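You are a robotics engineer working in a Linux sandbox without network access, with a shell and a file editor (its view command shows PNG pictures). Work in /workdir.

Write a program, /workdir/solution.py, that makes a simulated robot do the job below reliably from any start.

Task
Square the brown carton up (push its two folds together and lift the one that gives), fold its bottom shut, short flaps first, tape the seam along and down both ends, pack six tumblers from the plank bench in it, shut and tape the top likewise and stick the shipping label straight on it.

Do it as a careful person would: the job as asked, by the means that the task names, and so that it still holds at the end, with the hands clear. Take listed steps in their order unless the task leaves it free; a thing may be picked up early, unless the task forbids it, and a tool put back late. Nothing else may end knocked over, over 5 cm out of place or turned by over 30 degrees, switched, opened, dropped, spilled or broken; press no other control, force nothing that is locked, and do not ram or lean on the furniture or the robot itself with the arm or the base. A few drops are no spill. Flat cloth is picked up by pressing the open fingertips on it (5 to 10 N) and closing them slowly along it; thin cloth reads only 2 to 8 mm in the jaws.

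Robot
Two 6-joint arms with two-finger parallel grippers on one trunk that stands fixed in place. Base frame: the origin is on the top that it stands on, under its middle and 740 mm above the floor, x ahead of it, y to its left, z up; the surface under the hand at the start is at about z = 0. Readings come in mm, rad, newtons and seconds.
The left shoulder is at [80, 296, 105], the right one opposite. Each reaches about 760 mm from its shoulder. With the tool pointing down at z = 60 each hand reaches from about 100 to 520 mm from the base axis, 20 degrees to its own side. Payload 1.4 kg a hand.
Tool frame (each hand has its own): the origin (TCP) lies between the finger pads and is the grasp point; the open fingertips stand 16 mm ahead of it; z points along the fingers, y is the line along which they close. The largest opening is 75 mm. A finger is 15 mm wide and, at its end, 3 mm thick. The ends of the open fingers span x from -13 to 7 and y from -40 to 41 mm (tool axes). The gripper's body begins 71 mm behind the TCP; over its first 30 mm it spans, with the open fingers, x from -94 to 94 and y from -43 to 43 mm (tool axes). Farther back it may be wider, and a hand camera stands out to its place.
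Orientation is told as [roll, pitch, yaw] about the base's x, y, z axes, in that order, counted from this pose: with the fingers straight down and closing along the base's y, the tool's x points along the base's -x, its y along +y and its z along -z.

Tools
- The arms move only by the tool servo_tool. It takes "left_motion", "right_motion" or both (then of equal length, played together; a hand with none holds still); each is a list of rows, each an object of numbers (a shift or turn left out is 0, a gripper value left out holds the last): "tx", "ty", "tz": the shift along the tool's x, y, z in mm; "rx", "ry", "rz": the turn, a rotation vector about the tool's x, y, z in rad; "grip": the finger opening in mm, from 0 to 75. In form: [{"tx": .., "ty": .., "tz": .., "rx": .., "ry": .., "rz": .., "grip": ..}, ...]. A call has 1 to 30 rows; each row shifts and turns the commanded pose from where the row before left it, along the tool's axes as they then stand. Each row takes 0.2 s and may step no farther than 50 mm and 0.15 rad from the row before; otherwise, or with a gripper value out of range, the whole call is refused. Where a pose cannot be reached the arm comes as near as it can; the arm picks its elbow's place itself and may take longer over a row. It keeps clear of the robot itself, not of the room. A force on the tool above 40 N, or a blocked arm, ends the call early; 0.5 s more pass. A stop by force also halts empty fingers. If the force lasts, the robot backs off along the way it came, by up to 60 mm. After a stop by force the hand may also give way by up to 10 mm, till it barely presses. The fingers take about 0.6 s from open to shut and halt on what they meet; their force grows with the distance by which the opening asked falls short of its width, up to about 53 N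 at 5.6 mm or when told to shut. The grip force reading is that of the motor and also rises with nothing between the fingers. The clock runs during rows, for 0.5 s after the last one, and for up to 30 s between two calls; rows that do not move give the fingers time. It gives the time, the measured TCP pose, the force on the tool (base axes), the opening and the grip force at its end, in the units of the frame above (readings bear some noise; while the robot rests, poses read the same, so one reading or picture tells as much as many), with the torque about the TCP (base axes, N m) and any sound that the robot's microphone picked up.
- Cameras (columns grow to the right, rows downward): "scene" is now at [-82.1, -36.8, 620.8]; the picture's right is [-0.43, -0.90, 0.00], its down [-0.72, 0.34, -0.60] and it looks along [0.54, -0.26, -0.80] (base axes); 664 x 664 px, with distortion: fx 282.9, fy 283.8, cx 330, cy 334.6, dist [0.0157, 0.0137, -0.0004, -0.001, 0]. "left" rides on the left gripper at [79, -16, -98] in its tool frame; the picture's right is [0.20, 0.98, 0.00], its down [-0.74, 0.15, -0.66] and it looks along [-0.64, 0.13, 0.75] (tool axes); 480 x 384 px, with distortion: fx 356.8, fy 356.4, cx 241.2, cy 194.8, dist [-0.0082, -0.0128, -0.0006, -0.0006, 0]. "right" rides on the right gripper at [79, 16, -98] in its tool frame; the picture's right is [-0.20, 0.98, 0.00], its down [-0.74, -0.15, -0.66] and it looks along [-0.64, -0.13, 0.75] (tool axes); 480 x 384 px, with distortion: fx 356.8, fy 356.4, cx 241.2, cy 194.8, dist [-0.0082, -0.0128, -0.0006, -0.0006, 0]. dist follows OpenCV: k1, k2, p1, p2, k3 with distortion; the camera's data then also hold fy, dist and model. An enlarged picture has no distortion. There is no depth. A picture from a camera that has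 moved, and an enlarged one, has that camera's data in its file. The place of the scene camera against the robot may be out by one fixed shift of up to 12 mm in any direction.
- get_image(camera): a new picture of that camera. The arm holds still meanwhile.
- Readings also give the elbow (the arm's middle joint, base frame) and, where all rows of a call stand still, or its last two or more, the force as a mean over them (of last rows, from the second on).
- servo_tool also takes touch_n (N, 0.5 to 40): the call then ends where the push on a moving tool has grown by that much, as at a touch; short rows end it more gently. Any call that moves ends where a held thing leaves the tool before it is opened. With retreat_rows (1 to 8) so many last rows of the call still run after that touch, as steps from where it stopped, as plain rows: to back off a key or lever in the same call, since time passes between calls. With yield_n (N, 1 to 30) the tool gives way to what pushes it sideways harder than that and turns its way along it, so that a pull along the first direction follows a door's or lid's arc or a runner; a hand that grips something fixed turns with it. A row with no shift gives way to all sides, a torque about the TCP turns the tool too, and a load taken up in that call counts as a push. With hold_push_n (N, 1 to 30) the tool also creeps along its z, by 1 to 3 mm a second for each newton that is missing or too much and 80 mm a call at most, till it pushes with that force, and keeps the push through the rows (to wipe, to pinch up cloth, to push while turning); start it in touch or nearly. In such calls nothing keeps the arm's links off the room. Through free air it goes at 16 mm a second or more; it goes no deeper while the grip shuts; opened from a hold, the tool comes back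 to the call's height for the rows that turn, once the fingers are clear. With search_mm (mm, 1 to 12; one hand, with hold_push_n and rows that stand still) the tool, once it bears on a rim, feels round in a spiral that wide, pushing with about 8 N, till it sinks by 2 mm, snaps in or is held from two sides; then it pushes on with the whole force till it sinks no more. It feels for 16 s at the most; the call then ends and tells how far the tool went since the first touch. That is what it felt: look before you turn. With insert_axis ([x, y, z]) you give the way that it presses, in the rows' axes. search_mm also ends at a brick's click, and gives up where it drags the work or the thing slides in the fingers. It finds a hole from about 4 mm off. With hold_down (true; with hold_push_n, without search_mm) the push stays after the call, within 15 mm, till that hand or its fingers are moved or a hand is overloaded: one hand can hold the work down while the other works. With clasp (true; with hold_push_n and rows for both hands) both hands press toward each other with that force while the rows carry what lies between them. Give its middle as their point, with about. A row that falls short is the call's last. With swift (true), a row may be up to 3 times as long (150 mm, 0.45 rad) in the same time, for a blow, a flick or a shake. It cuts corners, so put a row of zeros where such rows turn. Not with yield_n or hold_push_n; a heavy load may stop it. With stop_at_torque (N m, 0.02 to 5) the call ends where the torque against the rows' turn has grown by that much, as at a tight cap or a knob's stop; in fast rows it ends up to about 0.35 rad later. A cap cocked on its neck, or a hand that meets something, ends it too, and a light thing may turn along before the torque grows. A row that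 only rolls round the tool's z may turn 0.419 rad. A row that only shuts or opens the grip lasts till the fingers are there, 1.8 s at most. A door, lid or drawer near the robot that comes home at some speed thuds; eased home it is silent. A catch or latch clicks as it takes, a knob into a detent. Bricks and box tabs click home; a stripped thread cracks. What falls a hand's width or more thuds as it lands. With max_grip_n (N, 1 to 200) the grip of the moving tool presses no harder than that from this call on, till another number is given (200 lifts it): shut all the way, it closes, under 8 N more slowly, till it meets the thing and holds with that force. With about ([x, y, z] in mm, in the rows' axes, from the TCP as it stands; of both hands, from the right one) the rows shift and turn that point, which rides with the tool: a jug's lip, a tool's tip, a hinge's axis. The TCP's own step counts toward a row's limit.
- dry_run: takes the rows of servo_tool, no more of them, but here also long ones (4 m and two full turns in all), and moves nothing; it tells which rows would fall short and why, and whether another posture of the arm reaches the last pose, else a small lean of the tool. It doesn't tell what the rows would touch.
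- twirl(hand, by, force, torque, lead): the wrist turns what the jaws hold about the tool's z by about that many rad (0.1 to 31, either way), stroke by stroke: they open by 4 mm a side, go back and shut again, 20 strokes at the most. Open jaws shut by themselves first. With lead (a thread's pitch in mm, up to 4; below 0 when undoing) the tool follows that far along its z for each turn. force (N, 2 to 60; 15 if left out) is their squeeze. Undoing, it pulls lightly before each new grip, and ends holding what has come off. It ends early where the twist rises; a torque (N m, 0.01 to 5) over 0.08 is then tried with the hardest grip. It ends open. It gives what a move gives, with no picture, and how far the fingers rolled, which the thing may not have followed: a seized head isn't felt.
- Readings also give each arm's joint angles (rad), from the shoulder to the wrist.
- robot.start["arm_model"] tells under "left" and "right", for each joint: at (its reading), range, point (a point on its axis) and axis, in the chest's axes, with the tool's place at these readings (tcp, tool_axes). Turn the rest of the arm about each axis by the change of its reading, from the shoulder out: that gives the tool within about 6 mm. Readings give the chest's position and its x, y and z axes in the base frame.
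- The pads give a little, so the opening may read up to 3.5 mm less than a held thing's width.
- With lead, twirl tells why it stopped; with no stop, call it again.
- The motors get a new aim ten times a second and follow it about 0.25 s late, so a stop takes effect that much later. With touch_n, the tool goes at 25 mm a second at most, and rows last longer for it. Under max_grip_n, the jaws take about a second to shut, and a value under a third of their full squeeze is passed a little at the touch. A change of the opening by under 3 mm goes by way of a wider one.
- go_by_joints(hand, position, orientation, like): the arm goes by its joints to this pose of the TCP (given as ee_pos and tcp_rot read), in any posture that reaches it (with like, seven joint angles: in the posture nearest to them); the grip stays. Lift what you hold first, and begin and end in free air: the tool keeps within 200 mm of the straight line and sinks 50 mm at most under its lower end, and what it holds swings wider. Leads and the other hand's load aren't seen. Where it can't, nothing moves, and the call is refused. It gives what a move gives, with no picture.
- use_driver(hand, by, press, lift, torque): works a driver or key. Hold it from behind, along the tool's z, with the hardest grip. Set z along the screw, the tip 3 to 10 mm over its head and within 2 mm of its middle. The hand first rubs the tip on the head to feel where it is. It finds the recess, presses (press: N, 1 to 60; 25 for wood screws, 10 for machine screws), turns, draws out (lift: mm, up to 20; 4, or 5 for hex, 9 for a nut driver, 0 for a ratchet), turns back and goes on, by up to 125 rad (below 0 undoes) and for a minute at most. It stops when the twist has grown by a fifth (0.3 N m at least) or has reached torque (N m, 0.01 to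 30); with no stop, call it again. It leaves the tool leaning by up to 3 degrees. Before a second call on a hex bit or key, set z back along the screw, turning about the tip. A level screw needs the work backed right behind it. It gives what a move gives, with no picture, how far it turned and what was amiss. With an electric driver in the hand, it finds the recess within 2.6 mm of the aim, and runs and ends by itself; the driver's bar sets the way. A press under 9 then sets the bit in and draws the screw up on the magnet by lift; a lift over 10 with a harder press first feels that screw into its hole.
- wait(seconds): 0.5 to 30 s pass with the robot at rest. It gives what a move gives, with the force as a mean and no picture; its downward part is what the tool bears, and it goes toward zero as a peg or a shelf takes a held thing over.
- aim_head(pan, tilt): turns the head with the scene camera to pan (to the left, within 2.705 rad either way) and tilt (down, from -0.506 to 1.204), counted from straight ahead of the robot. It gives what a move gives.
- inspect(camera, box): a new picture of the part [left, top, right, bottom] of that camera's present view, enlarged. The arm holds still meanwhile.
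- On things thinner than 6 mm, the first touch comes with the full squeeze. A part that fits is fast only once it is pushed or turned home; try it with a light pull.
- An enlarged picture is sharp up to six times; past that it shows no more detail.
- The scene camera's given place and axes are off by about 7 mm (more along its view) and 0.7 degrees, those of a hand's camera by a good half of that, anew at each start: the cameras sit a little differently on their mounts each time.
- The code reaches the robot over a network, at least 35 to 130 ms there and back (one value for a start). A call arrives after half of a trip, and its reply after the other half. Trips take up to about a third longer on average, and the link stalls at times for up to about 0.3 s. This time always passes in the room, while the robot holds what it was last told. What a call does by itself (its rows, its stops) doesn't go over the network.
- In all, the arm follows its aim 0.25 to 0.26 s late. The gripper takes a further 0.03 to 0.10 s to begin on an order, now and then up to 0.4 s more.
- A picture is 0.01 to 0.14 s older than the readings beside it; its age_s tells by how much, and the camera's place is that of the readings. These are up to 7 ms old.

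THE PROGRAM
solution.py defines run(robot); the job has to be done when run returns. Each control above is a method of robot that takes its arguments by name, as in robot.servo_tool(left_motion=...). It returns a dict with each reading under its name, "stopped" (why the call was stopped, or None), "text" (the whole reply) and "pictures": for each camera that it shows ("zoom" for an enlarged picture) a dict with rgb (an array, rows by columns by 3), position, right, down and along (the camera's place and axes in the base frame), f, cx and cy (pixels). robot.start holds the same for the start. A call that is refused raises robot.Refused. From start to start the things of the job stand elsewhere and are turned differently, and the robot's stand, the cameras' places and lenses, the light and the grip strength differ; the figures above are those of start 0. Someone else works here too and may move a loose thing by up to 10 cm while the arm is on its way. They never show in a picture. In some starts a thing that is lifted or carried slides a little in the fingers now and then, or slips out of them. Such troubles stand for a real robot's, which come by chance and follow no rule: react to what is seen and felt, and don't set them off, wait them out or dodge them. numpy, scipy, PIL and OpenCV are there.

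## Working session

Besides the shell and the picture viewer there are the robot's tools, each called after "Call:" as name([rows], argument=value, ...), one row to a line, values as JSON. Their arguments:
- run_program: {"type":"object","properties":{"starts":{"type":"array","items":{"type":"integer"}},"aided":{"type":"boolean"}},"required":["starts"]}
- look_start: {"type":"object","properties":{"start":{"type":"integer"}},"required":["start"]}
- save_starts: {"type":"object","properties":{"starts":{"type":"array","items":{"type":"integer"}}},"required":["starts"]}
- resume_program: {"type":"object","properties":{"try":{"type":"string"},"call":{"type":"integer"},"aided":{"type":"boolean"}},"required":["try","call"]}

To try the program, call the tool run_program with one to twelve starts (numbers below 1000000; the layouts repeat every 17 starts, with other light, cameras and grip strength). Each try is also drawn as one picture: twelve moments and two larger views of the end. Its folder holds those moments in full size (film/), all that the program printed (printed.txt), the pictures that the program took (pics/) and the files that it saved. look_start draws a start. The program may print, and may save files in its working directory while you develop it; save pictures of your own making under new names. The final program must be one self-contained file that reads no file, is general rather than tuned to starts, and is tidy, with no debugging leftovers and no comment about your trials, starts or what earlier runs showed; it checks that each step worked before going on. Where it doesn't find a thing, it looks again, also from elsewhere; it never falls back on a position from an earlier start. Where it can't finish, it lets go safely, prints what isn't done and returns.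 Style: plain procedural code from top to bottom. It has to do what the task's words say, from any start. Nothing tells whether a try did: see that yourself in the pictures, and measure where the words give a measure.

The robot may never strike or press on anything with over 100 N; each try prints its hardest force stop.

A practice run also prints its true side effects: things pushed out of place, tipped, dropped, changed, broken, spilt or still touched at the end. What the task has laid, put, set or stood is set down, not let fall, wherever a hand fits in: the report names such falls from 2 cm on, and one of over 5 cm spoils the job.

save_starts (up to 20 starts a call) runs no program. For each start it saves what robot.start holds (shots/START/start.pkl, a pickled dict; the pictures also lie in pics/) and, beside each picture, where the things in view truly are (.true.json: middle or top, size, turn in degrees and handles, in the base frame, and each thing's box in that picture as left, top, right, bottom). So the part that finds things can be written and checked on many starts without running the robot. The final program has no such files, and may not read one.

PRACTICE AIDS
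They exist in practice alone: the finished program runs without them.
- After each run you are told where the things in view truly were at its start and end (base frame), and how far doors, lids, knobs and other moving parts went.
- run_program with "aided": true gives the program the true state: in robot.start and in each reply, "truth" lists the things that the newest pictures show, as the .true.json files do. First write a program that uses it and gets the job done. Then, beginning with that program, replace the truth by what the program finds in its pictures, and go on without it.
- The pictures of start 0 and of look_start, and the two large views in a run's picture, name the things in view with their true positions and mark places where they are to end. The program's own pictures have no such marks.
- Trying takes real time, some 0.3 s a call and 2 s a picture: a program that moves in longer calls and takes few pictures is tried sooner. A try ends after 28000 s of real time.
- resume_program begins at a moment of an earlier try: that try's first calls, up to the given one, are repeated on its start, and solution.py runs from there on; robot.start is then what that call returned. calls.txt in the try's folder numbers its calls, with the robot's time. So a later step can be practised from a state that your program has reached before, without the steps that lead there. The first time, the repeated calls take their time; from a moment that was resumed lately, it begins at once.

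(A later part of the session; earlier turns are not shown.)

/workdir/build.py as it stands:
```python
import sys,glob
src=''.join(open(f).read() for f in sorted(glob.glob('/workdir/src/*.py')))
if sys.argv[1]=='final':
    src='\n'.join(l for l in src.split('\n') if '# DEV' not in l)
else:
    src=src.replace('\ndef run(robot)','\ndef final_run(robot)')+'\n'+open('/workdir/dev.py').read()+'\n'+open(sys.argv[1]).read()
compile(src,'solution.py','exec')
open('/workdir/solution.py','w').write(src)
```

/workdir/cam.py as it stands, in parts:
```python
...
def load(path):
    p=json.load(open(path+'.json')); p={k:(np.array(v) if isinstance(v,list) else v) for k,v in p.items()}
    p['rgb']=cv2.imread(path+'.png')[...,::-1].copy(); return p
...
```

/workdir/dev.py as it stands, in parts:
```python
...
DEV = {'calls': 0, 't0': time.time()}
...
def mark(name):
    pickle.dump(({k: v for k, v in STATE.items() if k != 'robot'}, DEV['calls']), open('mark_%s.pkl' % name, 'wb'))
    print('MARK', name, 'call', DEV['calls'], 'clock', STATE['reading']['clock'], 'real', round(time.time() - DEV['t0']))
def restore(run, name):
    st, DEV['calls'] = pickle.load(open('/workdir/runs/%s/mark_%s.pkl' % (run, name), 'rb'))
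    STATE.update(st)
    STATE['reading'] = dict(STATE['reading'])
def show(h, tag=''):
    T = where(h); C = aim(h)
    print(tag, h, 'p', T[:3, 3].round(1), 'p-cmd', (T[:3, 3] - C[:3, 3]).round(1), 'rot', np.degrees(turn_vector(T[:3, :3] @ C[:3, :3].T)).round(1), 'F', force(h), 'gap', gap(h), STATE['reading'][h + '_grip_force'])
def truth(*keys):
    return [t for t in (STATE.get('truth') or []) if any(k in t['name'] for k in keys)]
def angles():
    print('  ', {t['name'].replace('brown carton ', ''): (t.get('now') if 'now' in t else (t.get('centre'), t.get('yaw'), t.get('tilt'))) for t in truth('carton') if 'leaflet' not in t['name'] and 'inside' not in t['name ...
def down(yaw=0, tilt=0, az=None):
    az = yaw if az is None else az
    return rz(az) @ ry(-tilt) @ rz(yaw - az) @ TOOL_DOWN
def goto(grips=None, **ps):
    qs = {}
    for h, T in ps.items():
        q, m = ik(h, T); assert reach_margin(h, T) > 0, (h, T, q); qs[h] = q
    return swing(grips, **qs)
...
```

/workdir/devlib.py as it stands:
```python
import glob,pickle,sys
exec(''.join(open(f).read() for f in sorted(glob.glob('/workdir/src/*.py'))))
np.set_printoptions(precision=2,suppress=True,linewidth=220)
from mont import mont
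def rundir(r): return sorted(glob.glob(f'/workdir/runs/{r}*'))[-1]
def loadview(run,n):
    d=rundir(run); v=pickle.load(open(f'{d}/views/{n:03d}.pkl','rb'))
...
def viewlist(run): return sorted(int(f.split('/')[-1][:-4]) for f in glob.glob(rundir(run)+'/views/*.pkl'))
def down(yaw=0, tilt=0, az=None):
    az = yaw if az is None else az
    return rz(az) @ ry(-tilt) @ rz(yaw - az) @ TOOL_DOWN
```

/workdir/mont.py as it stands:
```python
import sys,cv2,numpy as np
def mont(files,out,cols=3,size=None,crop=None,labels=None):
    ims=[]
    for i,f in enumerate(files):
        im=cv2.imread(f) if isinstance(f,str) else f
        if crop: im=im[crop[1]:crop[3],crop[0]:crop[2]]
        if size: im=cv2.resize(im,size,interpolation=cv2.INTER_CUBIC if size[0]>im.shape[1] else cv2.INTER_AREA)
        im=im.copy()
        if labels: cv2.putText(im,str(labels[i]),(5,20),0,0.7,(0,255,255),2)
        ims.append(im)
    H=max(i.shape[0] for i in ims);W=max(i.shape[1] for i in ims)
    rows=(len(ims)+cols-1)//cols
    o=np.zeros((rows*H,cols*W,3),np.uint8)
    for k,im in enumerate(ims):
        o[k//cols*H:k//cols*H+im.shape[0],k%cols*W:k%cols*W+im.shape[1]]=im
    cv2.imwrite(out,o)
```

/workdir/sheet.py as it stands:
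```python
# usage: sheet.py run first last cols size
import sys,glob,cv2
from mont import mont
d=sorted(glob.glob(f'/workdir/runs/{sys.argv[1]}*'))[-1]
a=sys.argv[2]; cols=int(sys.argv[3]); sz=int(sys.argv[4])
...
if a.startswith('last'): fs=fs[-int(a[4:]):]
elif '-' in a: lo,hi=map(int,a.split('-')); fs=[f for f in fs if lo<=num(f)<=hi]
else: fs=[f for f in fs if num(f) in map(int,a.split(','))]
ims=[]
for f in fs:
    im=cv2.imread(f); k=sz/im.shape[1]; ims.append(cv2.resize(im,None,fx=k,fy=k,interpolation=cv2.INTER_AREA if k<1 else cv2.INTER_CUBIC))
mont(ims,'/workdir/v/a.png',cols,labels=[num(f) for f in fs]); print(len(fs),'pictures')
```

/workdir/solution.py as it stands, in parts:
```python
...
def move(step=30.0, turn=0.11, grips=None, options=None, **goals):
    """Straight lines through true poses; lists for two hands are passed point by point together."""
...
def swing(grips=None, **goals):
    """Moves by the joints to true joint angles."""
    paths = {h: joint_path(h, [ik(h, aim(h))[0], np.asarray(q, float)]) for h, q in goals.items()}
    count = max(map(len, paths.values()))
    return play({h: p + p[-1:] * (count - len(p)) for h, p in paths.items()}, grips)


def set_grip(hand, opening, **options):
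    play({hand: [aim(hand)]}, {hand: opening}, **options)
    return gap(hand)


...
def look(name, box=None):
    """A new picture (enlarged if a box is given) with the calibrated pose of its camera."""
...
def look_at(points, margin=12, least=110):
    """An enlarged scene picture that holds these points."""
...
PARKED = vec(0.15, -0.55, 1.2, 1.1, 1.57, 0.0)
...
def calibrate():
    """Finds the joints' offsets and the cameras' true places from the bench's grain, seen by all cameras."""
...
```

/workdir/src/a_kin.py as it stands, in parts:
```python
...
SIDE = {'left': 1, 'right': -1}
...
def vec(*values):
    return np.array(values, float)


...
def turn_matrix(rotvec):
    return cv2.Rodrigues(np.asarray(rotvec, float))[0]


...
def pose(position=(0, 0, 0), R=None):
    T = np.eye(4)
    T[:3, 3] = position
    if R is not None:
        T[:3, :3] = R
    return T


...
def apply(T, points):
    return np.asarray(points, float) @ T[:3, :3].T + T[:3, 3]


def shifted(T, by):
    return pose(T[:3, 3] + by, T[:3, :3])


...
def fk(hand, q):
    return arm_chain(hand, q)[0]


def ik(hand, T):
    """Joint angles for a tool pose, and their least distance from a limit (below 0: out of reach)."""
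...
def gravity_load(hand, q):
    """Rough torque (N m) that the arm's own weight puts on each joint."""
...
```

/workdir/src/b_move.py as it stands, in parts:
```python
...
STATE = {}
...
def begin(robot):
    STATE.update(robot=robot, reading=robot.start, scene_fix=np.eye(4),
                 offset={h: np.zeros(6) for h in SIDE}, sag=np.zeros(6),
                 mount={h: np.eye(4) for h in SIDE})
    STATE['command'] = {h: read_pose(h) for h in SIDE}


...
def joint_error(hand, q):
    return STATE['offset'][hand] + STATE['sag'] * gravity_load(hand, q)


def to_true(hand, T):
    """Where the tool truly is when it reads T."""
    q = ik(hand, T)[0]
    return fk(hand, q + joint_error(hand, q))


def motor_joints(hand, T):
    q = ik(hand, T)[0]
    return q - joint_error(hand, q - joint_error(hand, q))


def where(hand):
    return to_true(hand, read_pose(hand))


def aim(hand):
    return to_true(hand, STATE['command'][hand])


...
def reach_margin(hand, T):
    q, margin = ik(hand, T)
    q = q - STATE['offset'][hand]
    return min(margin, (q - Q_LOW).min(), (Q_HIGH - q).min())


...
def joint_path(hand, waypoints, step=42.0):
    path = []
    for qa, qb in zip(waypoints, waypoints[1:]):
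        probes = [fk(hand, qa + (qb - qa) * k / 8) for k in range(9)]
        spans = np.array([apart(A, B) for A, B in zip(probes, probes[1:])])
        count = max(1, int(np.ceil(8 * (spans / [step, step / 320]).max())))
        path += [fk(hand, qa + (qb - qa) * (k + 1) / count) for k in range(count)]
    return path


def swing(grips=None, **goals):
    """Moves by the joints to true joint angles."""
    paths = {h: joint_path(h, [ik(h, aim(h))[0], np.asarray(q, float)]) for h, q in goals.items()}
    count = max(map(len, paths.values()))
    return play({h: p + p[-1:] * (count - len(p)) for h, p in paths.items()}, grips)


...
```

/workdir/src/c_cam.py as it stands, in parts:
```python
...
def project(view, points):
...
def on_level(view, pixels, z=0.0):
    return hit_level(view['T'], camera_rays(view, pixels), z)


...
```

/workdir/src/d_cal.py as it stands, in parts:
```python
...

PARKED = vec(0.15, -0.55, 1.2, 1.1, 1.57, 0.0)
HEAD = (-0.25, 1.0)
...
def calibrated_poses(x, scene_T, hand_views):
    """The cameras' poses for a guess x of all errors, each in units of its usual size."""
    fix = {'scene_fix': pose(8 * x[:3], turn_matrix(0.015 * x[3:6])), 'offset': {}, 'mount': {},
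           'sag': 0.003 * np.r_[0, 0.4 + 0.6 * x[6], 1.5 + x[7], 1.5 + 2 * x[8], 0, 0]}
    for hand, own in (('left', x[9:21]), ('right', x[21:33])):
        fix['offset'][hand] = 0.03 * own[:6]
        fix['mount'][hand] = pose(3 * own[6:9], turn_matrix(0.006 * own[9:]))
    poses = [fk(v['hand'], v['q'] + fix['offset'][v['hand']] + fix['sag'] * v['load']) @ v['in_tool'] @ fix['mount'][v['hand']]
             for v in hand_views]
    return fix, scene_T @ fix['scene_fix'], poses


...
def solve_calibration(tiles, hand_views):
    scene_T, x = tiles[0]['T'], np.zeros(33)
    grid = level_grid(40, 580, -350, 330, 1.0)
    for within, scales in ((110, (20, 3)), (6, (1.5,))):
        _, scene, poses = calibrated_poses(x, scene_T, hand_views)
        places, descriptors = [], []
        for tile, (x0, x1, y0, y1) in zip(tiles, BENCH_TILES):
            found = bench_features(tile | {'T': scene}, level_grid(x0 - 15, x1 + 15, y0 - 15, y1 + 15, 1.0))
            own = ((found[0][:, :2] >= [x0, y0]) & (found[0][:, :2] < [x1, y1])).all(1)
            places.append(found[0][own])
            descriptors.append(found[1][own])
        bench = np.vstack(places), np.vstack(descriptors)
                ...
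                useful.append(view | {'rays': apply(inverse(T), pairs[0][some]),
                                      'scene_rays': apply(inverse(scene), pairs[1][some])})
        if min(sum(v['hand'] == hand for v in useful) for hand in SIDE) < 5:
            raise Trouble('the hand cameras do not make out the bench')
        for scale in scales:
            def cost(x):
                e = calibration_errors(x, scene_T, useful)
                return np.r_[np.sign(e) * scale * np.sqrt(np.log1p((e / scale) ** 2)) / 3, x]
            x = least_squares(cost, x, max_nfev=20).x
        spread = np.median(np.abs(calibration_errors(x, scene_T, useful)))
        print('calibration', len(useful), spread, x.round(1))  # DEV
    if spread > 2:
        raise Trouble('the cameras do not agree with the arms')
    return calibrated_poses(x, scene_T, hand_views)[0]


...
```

View /workdir/v/a.png

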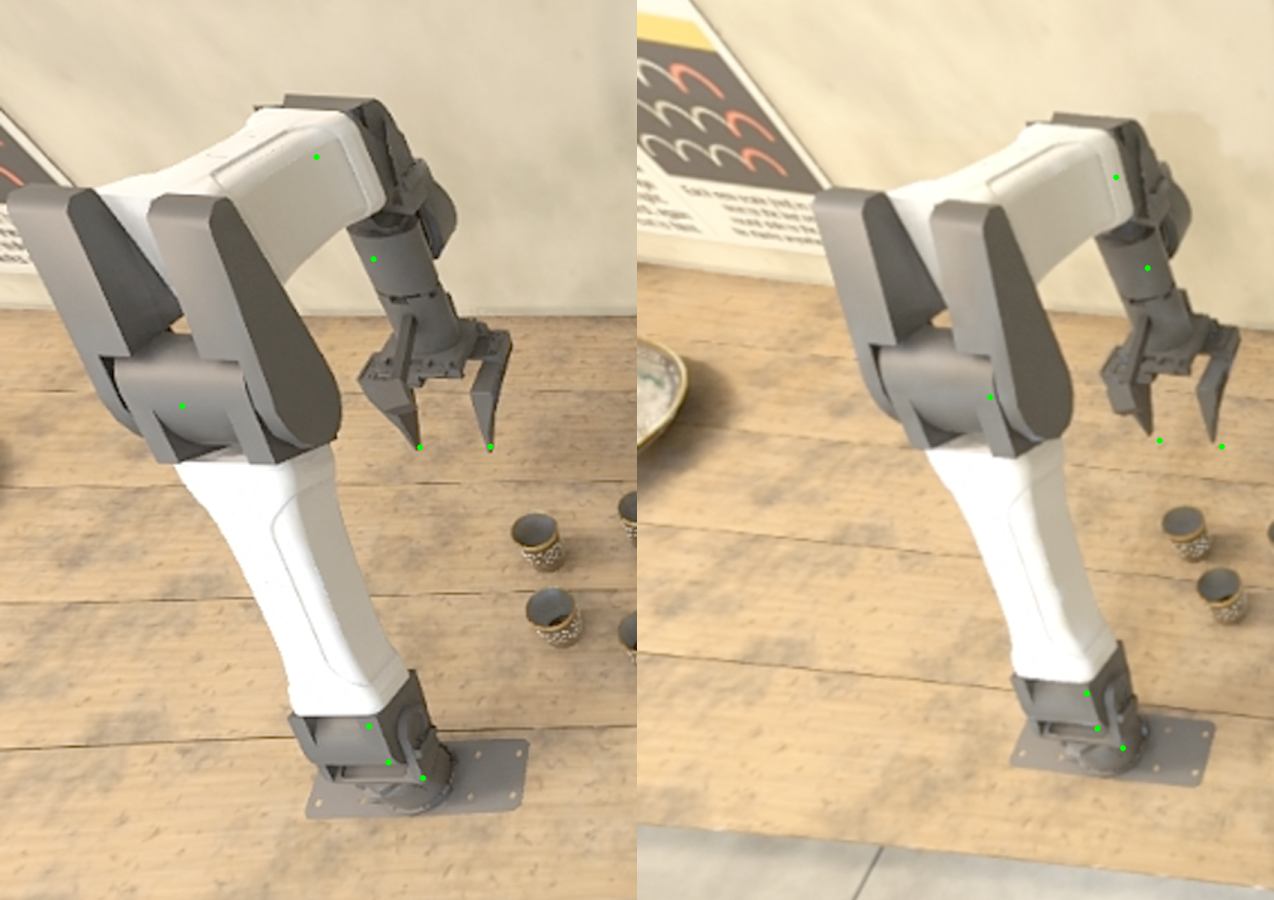

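```bash
cd /workdir; python3 - <<'E'
s=open('src/b_move.py').read()
s=s.replace("""offset={h: np.zeros(6) for h in SIDE}, sag=np.zeros(6),
                 mount={h: np.eye(4) for h in SIDE})""","""sag=np.zeros(6),
                 offset={h: np.zeros(6) for h in SIDE}, shift={h: np.zeros(3) for h in SIDE},
                 mount={h: np.eye(4) for h in SIDE})""")
s=s.replace("""    q = ik(hand, T)[0]
    return fk(hand, q + joint_error(hand, q))


def motor_joints(hand, T):
    q = ik(hand, T)[0]
""","""    q = ik(hand, T)[0]
    return true_pose(hand, q + joint_error(hand, q))


def true_pose(hand, q):
    return shifted(fk(hand, q), STATE['shift'][hand])


def true_joints(hand, T):
    return ik(hand, shifted(T, -STATE['shift'][hand]))[0]


def motor_joints(hand, T):
    q = true_joints(hand, T)
""")
s=s.replace("""    q, margin = ik(hand, T)
    q = q - STATE""","""    q, margin = ik(hand, shifted(T, -STATE['shift'][hand]))
    q = q - STATE""")
s=s.replace("probes = [fk(hand,","probes = [true_pose(hand,").replace("path += [fk(hand,","path += [true_pose(hand,").replace("[ik(h, aim(h))[0], np","[true_joints(h, aim(h)), np")
open('src/b_move.py','w').write(s)
s=open('src/d_cal.py').read()
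s=s.replace("""'offset': {}, 'mount': {},""","""'offset': {}, 'shift': {}, 'mount': {},""")
s=s.replace("""(('left', x[9:21]), ('right', x[21:33])):
        fix['offset'][hand] = 0.03 * own[:6]
        fix['mount'][hand] = pose(3 * own[6:9], turn_matrix(0.006 * own[9:]))
    poses = [fk(v['hand'], v['q'] + fix['offset'][v['hand']] + fix['sag'] * v['load']) @ v['in_tool'] @ fix['mount'][v['hand']]
             for v in hand_views]
""","""(('left', x[9:24]), ('right', x[24:39])):
        fix['offset'][hand] = own[:6] * [0.02, 0.02, 0.025, 0.06, 0.04, 0.04]
        fix['mount'][hand] = pose(3 * own[6:9], turn_matrix(0.006 * own[9:12]))
        fix['shift'][hand] = 6 * own[12:] + (fk(hand, HOME) - fk(hand, HOME + fix['offset'][hand]))[:3, 3]
    poses = []
    for view in hand_views:
        hand = view['hand']
        tool = fk(hand, view['q'] + fix['offset'][hand] + fix['sag'] * view['load'])
        poses.append(shifted(tool, fix['shift'][hand]) @ view['in_tool'] @ fix['mount'][hand])
""").replace("np.zeros(33)","np.zeros(39)").replace("PARKED = ","HOME = vec(0.0, 0.44, 1.3, 1.42, 1.57, 0.0)\nPARKED = ").replace("turn_matrix(0.015 * x[3:6])","turn_matrix(0.01 * x[3:6])").replace("pose(8 * x[:3]","pose(9 * x[:3]")
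s=s.replace("(20, 3)), (6, (1.5,))","(10, 2)), (6, (1.5,))").replace("max_nfev=20","max_nfev=12").replace("min(70,","min(50,")
open('src/d_cal.py','w').write(s)
s=open('dev.py').read()
s=s.replace("q, m = ik(h, T); assert","q = true_joints(h, T); assert")
open('dev.py','w').write(s)
E
cat > t.py <<'E'
from devlib import *
import time
L=viewlist('008'); V=[loadview('008',n) for n in L]
H=[]
for v in V[5:25]:
    h=v['name']; q=ik(h,v['hands'][h])[0]; H.append(v|{'hand':h,'q':q,'load':gravity_load(h,q)})
t=time.time(); fix=solve_calibration(V[1:5],H); print(time.time()-t)
st,_=pickle.load(open(rundir('008')+'/mark_cal.pkl','rb'))
old=dict(st,shift={h:np.zeros(3) for h in SIDE}); st.update(fix); st['overview']['T']=V[0]['T']@fix['scene_fix']
pickle.dump((st,_),open(rundir('008')+'/mark_cal2.pkl','wb'))
v=loadview('008',L[-1]); STATE.update(old); T=fk('left',motor_joints('left',v['hands']['left'])); STATE.update(fix); print(to_true('left',T))
v=V[26]; v['T']=st['overview']['T']
px=np.array([[271,297],[172,259],[195,397],[54,308],[81,395],[281,373]],float)
P=np.array([[269,6,58],[337,95,58],[184,84,58],[309,208,58],[212,179,58],[186,9,58]],float)
print((on_level(v,px,58)-P).T)
E
python3 t.py
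```

```text
calibration 20 0.5999771873345345 [ 0.1 -0.1  1.3  0.4  0.4 -0.2  0.3 -1.   0.1  0.2 -0.1 -0.4  2.2  0.6 -0.5  0.3 -0.9 -0.1 -1.2  0.2  0.2 -0.1  0.   0.6  0.1 -0.4 -0.6  0.1  0.3 -0.5  0.9  0.1 -2.1 -0.1 -0.7 -1.  -0.3  0.2  0.4]
calibration 20 0.5989642182201568 [ 0.1 -0.   1.3  0.4  0.4 -0.2  0.2 -1.   0.1  0.2  0.1 -0.5  2.2  0.6 -0.5  0.1 -0.8 -0.1 -1.1  0.4  0.5 -0.1  0.1  0.5  0.2 -0.3 -0.7  0.   0.3 -0.4  0.9 -0.  -2.  -0.2 -0.6 -0.9 -0.3  0.1  0.3]
24.486043453216553
[[ -1.     0.05   0.03 430.81]
 [  0.05   1.    -0.   308.61]
 [ -0.03   0.    -1.     9.82]
 [  0.     0.     0.     1.  ]]
[[-2.37 -2.55 -2.43 -4.2  -4.09 -0.24]
 [ 0.5   0.57  2.54  0.25  4.36  0.77]
 [ 0.    0.    0.    0.    0.    0.  ]]
```

```bash
cd /workdir; cat > t.py <<'E'
from devlib import *
L=viewlist('008')
st0,_=pickle.load(open(rundir('008')+'/mark_cal.pkl','rb')); st,_=pickle.load(open(rundir('008')+'/mark_cal2.pkl','rb'))
v=loadview('008',L[-1]); STATE.update(dict(st0,shift={h:np.zeros(3) for h in SIDE})); T=fk('left',motor_joints('left',v['hands']['left'])); STATE.update(st); T=to_true('left',T)
v['T']=st['overview']['T']
im=(255*(v['rgb'][...,::-1]/255.)**0.6).astype(np.uint8)
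for u in project(v,apply(T,[[0,38,16],[0,-38,16],[79,-16,-98]]+[[x,y,-71] for x in (-94,-44,0) for y in (-43,43)])): cv2.circle(im,tuple(u.round().astype(int)),2,(0,255,0),-1)
h=loadview('008',L[10]); h2=loadview('008',L[20]); ims=[im]
for h in (h,h2):
    h['T']=h['in_tool']@st['mount'][h['name']]; im2=cv2.resize(h['rgb'][...,::-1],None,fx=2,fy=2,interpolation=cv2.INTER_CUBIC)
    for u in project(h,[[x,y,z] for x in (-3,) for y in (-37.5,37.5) for z in (0,8,16)]): cv2.circle(im2,tuple((2*u+.5).round().astype(int)),2,(0,255,0),-1)
    ims.append(im2[150:482,150:814])
mont([ims[0],np.vstack(ims[1:])],'v/a.png',2)
E
python3 t.py
```

```text
(no output)
```

View /workdir/v/a.png

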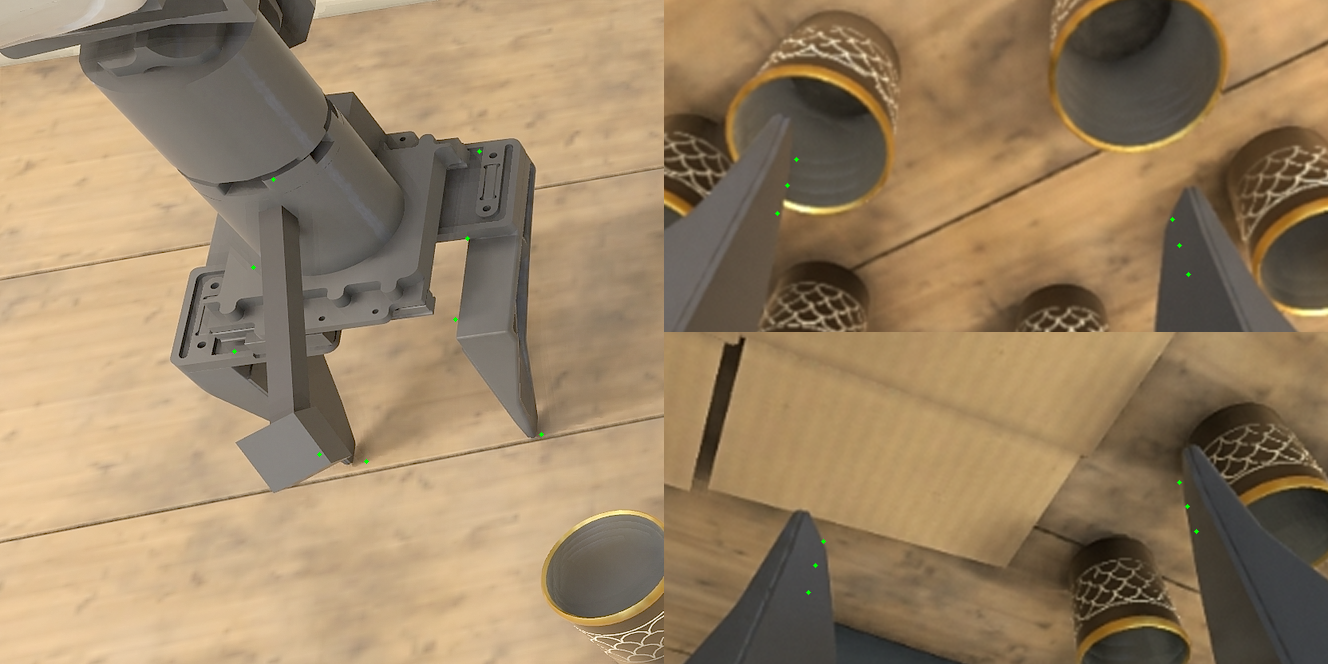

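```bash
cd /workdir
cat > o <<'E'
#!/bin/bash
d=$(ls -d /workdir/runs/* | tail -1); echo $d; grep -v '^$' $d/printed.txt | cut -c1-${1:-330}
E
chmod +x o
sed -i "s/print('\\\\n' \* 2)/print('.' * 1900)/" dev.py
cat > e.py <<'E'
def relocate(h,a,b):
    az=lambda p: np.arctan2(p[1]-300*SIDE[h],p[0]-60)
    goto({h:75},**{h:pose([a[0],a[1],125],down(az(a)))})
    move(**{h:pose([a[0],a[1],48],down(az(a)))},step=20)
    g=set_grip(h,0,max_grip_n=15)
    move(**{h:[pose([a[0],a[1],125],down(az(a))),pose([b[0],b[1],125],down(az(b))),pose([b[0],b[1],70],down(az(b)))]})
    move(**{h:pose([b[0],b[1],46],down(az(b)))},step=8); show(h,g)
    set_grip(h,66)
    move(**{h:pose([b[0],b[1],125],down(az(b)))})
def experiment():
    restore('008_start2','cal2')
    for a,b in zip([(309,208),(212,179),(337,95),(184,84),(269,6),(186,9)],[(380,440),(300,440),(220,440),(380,360),(300,360),(380,280)]):
        relocate('left',a,b)
    swing(left=PARKED)
    look('scene'); print([t['centre'] for t in truth('tumbler')])
    mark('cleared')
    goto(right=pose([190,-190,100],down(0.07)))
    move(right=pose([190,-190,10],down(0.07)),step=15); show('right')
    move(right=pose([170,20,10],down(0.0)),step=15); show('right')
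    move(right=pose([170,20,100],down(0.0)))
    swing(right=PARKED)
    look('scene'); angles()
    look_at([[50,200,0],[300,-250,0],[50,-250,0],[300,200,0]]); angles()
    mark('dragged')
E
python3 build.py e.py
```

```text
(no output)
```

Call:
resume_program(try="008_start2", call=49, aided=true)

```text
start 2: the program ran to its end; ended at 183 s after 51 calls; force stops 0; side effects: none; picture: runs/009_start2/film.png
truly, at the start (base frame, mm): tumbler middle [269.0, 6.0, 29.0], turned -106.0 degrees; brown carton inside top [144.0, -153.0, 74.0], turned -86.0 degrees; tumbler middle [337.0, 95.0, 29.0], turned -98.0 degrees; tumbler middle [184.0, 84.0, 29.0], turned -82.0 degrees; tumbler middle [309.0, 208.0, 29.0], turned -109.0 degrees; tumbler middle [212.0, 179.0, 29.0], turned -66.0 degrees; tumbler middle [186.0, 9.0, 29.0], turned -96.0 degrees; shipping label middle [384.0, -43.0, 75.0], turned -92.0 degrees; brown carton back top flap middle [275.0, -283.0, 11.0], turned to 0.0 degrees (shut 90.0, open 0.0); carton leaflet middle [591.0, -367.0, 133.0], turned -81.0 degrees; brown carton back wall middle [194.0, -289.0, 11.0], turned to 178.0 degrees (shut 90.0, open 0.0); brown carton front top flap middle [264.0, -143.0, 2.0], turned to 0.0 degrees (shut 90.0, open 0.0); brown carton left top flap middle [258.0, -114.0, 8.0], turned to 0.0 degrees (shut 90.0, open 0.0); label feeder middle [417.0, -45.0, 38.0], turned -92.0 degrees; red tape gun middle [173.0, -487.0, 29.0], turned 15.0 degrees; brown carton left wall middle [181.0, -120.0, 8.0], turned to 2.0 degrees (shut 90.0, open 0.0)
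truly, at the end (base frame, mm): brown carton middle [163.0, 50.0, 2.0], turned -89.0 degrees; tumbler middle [378.0, 434.0, 29.0], turned -65.0 degrees; brown carton inside top [123.0, 49.0, 74.0], turned -89.0 degrees; tumbler middle [300.0, 434.0, 29.0], turned 3.0 degrees; tumbler middle [217.0, 434.0, 29.0], turned -20.0 degrees; tumbler middle [380.0, 356.0, 29.0], turned -12.0 degrees; tumbler middle [300.0, 357.0, 29.0], turned -37.0 degrees; tumbler middle [382.0, 276.0, 29.0], turned -33.0 degrees; shipping label middle [384.0, -43.0, 75.0], turned -92.0 degrees
truly, parts that move: brown carton back top flap turns from 90 (shut) to 0 (open) degrees: 0 at the start, 0 to 0 on the way, 0 at the end; brown carton back wall turns from 90 (shut) to 0 (open) degrees: 178 at the start, 178 to 178 on the way, 178 at the end; brown carton front top flap turns from 90 (shut) to 0 (open) degrees: 0 at the start, 0 to 0.1 on the way, 0.1 at the end; brown carton left top flap turns from 90 (shut) to 0 (open) degrees: 0 at the start, 0 to 0 on the way, 0 at the end; brown carton left wall turns from 90 (shut) to 0 (open) degrees: 2 at the start, 2 to 2 on the way, 2 at the end; brown carton left bottom flap turns from 90 (shut) to 0 (open) degrees: 0 at the start, 0 to 0 on the way, 0 at the end; brown carton front bottom flap turns from 90 (shut) to 0 (open) degrees: 0 at the start, 0 to 0.1 on the way, 0.1 at the end; brown carton back bottom flap turns from 90 (shut) to 0 (open) degrees: 0 at the start, 0 to 0 on the way, 0 at the end
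9.7 280.   47.8] p-cmd [-0.3  0.   1.8] rot [ 0.1 -0.5 -0.3] F [2.9 0.3 1.3] gap 46.1 16.4
[[378.0, 434.0, 29.0], [300.0, 434.0, 29.0], [217.0, 434.0, 29.0], [380.0, 356.0, 29.0], [300.0, 357.0, 29.0], [382.0, 276.0, 29.0]]
MARK cleared call 93 clock 168.9 real 103
 right p [ 190.7 -189.6   26.5] p-cmd [ 0.7  0.4 16.5] rot [-0.2 -0.4  0. ] F [-0.4 -1.9 15.6] gap 75.0 0.1
 right p [165.7  10.5  26.4] p-cmd [-4.3 -9.5 16.4] rot [-0.7  1.2  0.4] F [ 1.  -6.3  6.5] gap 74.7 0.1
   {}
   {'brown carton': ([163.0, 50.0, 2.0], -89.0, 0)}
MARK dragged call 100 clock 182.7 real 114
calls 100 real 114
.........................................................................................................................................................................................................................................................................................................................................................................................................................................................................................................................................................................................................................................................................................................................................................................................................................................................................................................................................................................................................................................................................................................................................................................................................................................................................................................................................................................................................................................................................................................................................................................................................................................................................................................................................................................................................................................................................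...................................................................................................
```

```bash
cd /workdir; ./o; d=$(ls -d /workdir/runs/* | tail -1); tail -2 $d/calls.txt; python3 sheet.py $(basename $d) last1 1 664
```

```text
/workdir/runs/009_start2
47.3 left p [379.7 438.9  48. ] p-cmd [-0.3 -1.1  2. ] rot [ 0.1 -0.5 -0.2] F [1.7 2.4 0.3] gap 47.3 13.6
46.4 left p [300.4 439.7  47.1] p-cmd [ 0.4 -0.3  1.1] rot [ 0.1 -0.2 -0. ] F [ 0.5  0.1 -0.4] gap 46.2 16.4
47.1 left p [219.7 441.2  48.2] p-cmd [-0.3  1.2  2.2] rot [ 0.3 -0.1 -0.1] F [2.  0.9 4.2] gap 47.1 13.2
47.0 left p [380.9 360.2  47.4] p-cmd [0.9 0.2 1.4] rot [ 0.1 -0.5 -0.3] F [1.3 0.5 0.7] gap 47.0 12.6
47.2 left p [299.1 361.2  46.9] p-cmd [-0.9  1.2  0.9] rot [ 0.2 -0.6 -0. ] F [-0.3  0.   2.6] gap 47.2 13.1
46.4 left p [379.7 280.   47.8] p-cmd [-0.3  0.   1.8] rot [ 0.1 -0.5 -0.3] F [2.9 0.3 1.3] gap 46.1 16.4
[[378.0, 434.0, 29.0], [300.0, 434.0, 29.0], [217.0, 434.0, 29.0], [380.0, 356.0, 29.0], [300.0, 357.0, 29.0], [382.0, 276.0, 29.0]]
MARK cleared call 93 clock 168.9 real 103
 right p [ 190.7 -189.6   26.5] p-cmd [ 0.7  0.4 16.5] rot [-0.2 -0.4  0. ] F [-0.4 -1.9 15.6] gap 75.0 0.1
 right p [165.7  10.5  26.4] p-cmd [-4.3 -9.5 16.4] rot [-0.7  1.2  0.4] F [ 1.  -6.3  6.5] gap 74.7 0.1
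   {}
   {'brown carton': ([163.0, 50.0, 2.0], -89.0, 0)}
MARK dragged call 100 clock 182.7 real 114
calls 100 real 114
..........................................................................................................................................................................................................................................................................................................................................
99 182.7 s get_image
100 182.9 s inspect
1 pictures
```

View /workdir/v/a.png

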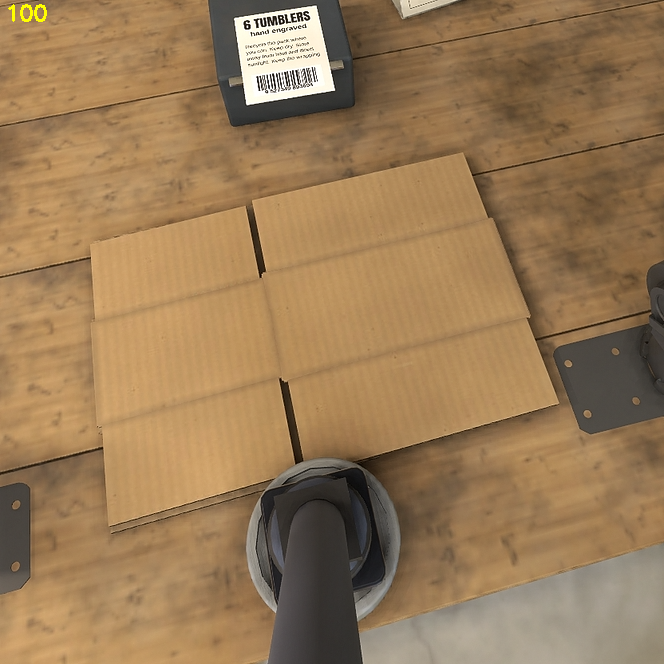

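```bash
cd /workdir; ls; cat dev.py; cat build.py; cat o; cat sheet.py; cat devlib.py
```

```text
__pycache__
build.py
calib0.py
calib1.py
cam.py
dev.py
devlib.py
e.py
kin.py
mont.py
mot.py
o
pickcal.py
pics
runs
sheet.py
shots
solution.py
src
start0
t.py
t2.py
v
# ---- development harness (never part of the final program)
import pickle, time, json, os, traceback
np.set_printoptions(precision=2, suppress=True, linewidth=220)
DEV = {'calls': 0, 't0': time.time()}
class Counted:
    def __init__(s, robot): s._r = robot; s.start = robot.start; s.Refused = robot.Refused
    def __getattr__(s, name):
        f = getattr(s._r, name)
        def g(**kw):
            DEV['calls'] += 1
            return f(**kw)
        return g
def DEV_VIEW(name, view):
    os.makedirs('views', exist_ok=True)
    pickle.dump({k: v for k, v in view.items() if k != 'rgb'} | {'name': name, 'truth': STATE.get('truth'), 'hands': {h: where(h) for h in SIDE}, 'q': {h: ik(h, read_pose(h))[0] for h in SIDE}, 'gaps': {h: gap(h) for h in SIDE}}, open('views/%03d.pkl' % DEV['calls'], 'wb'))
    view['call'] = DEV['calls']
    cv2.imwrite('views/%03d.png' % DEV['calls'], view['rgb'][..., ::-1], [cv2.IMWRITE_PNG_COMPRESSION, 1])
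def mark(name):
    pickle.dump(({k: v for k, v in STATE.items() if k != 'robot'}, DEV['calls']), open('mark_%s.pkl' % name, 'wb'))
    print('MARK', name, 'call', DEV['calls'], 'clock', STATE['reading']['clock'], 'real', round(time.time() - DEV['t0']))
def restore(run, name):
    st, DEV['calls'] = pickle.load(open('/workdir/runs/%s/mark_%s.pkl' % (run, name), 'rb'))
    STATE.update(st)
    STATE['reading'] = dict(STATE['reading'])
def show(h, tag=''):
    T = where(h); C = aim(h)
    print(tag, h, 'p', T[:3, 3].round(1), 'p-cmd', (T[:3, 3] - C[:3, 3]).round(1), 'rot', np.degrees(turn_vector(T[:3, :3] @ C[:3, :3].T)).round(1), 'F', force(h), 'gap', gap(h), STATE['reading'][h + '_grip_force'])
def truth(*keys):
    return [t for t in (STATE.get('truth') or []) if any(k in t['name'] for k in keys)]
def angles():
    print('  ', {t['name'].replace('brown carton ', ''): (t.get('now') if 'now' in t else (t.get('centre'), t.get('yaw'), t.get('tilt'))) for t in truth('carton') if 'leaflet' not in t['name'] and 'inside' not in t['name']})
def down(yaw=0, tilt=0, az=None):
    az = yaw if az is None else az
    return rz(az) @ ry(-tilt) @ rz(yaw - az) @ TOOL_DOWN
def goto(grips=None, **ps):
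    qs = {}
    for h, T in ps.items():
        q = true_joints(h, T); assert reach_margin(h, T) > 0, (h, T, q); qs[h] = q
    return swing(grips, **qs)
def run(robot):
    begin(Counted(robot))
    try:
        experiment()
    except Exception:
        print(traceback.format_exc()[-1200:])
    print('calls', DEV['calls'], 'real', round(time.time() - DEV['t0']))
    print('.' * 1900)
import sys,glob
src=''.join(open(f).read() for f in sorted(glob.glob('/workdir/src/*.py')))
if sys.argv[1]=='final':
    src='\n'.join(l for l in src.split('\n') if '# DEV' not in l)
else:
    src=src.replace('\ndef run(robot)','\ndef final_run(robot)')+'\n'+open('/workdir/dev.py').read()+'\n'+open(sys.argv[1]).read()
compile(src,'solution.py','exec')
open('/workdir/solution.py','w').write(src)
#!/bin/bash
d=$(ls -d /workdir/runs/* | tail -1); echo $d; grep -v '^$' $d/printed.txt | cut -c1-${1:-330}
# usage: sheet.py run first last cols size
import sys,glob,cv2
from mont import mont
d=sorted(glob.glob(f'/workdir/runs/{sys.argv[1]}*'))[-1]
a=sys.argv[2]; cols=int(sys.argv[3]); sz=int(sys.argv[4])
fs=sorted(glob.glob(d+'/views/*.png'),key=lambda f:int(f.split('/')[-1].split('.')[0]))
num=lambda f:int(f.split('/')[-1].split('.')[0])
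if a.startswith('last'): fs=fs[-int(a[4:]):]
elif '-' in a: lo,hi=map(int,a.split('-')); fs=[f for f in fs if lo<=num(f)<=hi]
else: fs=[f for f in fs if num(f) in map(int,a.split(','))]
ims=[]
for f in fs:
    im=cv2.imread(f); k=sz/im.shape[1]; ims.append(cv2.resize(im,None,fx=k,fy=k,interpolation=cv2.INTER_AREA if k<1 else cv2.INTER_CUBIC))
mont(ims,'/workdir/v/a.png',cols,labels=[num(f) for f in fs]); print(len(fs),'pictures')
import glob,pickle,sys
exec(''.join(open(f).read() for f in sorted(glob.glob('/workdir/src/*.py'))))
np.set_printoptions(precision=2,suppress=True,linewidth=220)
from mont import mont
def rundir(r): return sorted(glob.glob(f'/workdir/runs/{r}*'))[-1]
def loadview(run,n):
    d=rundir(run); v=pickle.load(open(f'{d}/views/{n:03d}.pkl','rb'))
    v['rgb']=cv2.imread(f'{d}/views/{n:03d}.png')[...,::-1].copy(); return v
def viewlist(run): return sorted(int(f.split('/')[-1][:-4]) for f in glob.glob(rundir(run)+'/views/*.pkl'))
def down(yaw=0, tilt=0, az=None):
    az = yaw if az is None else az
    return rz(az) @ ry(-tilt) @ rz(yaw - az) @ TOOL_DOWN
```

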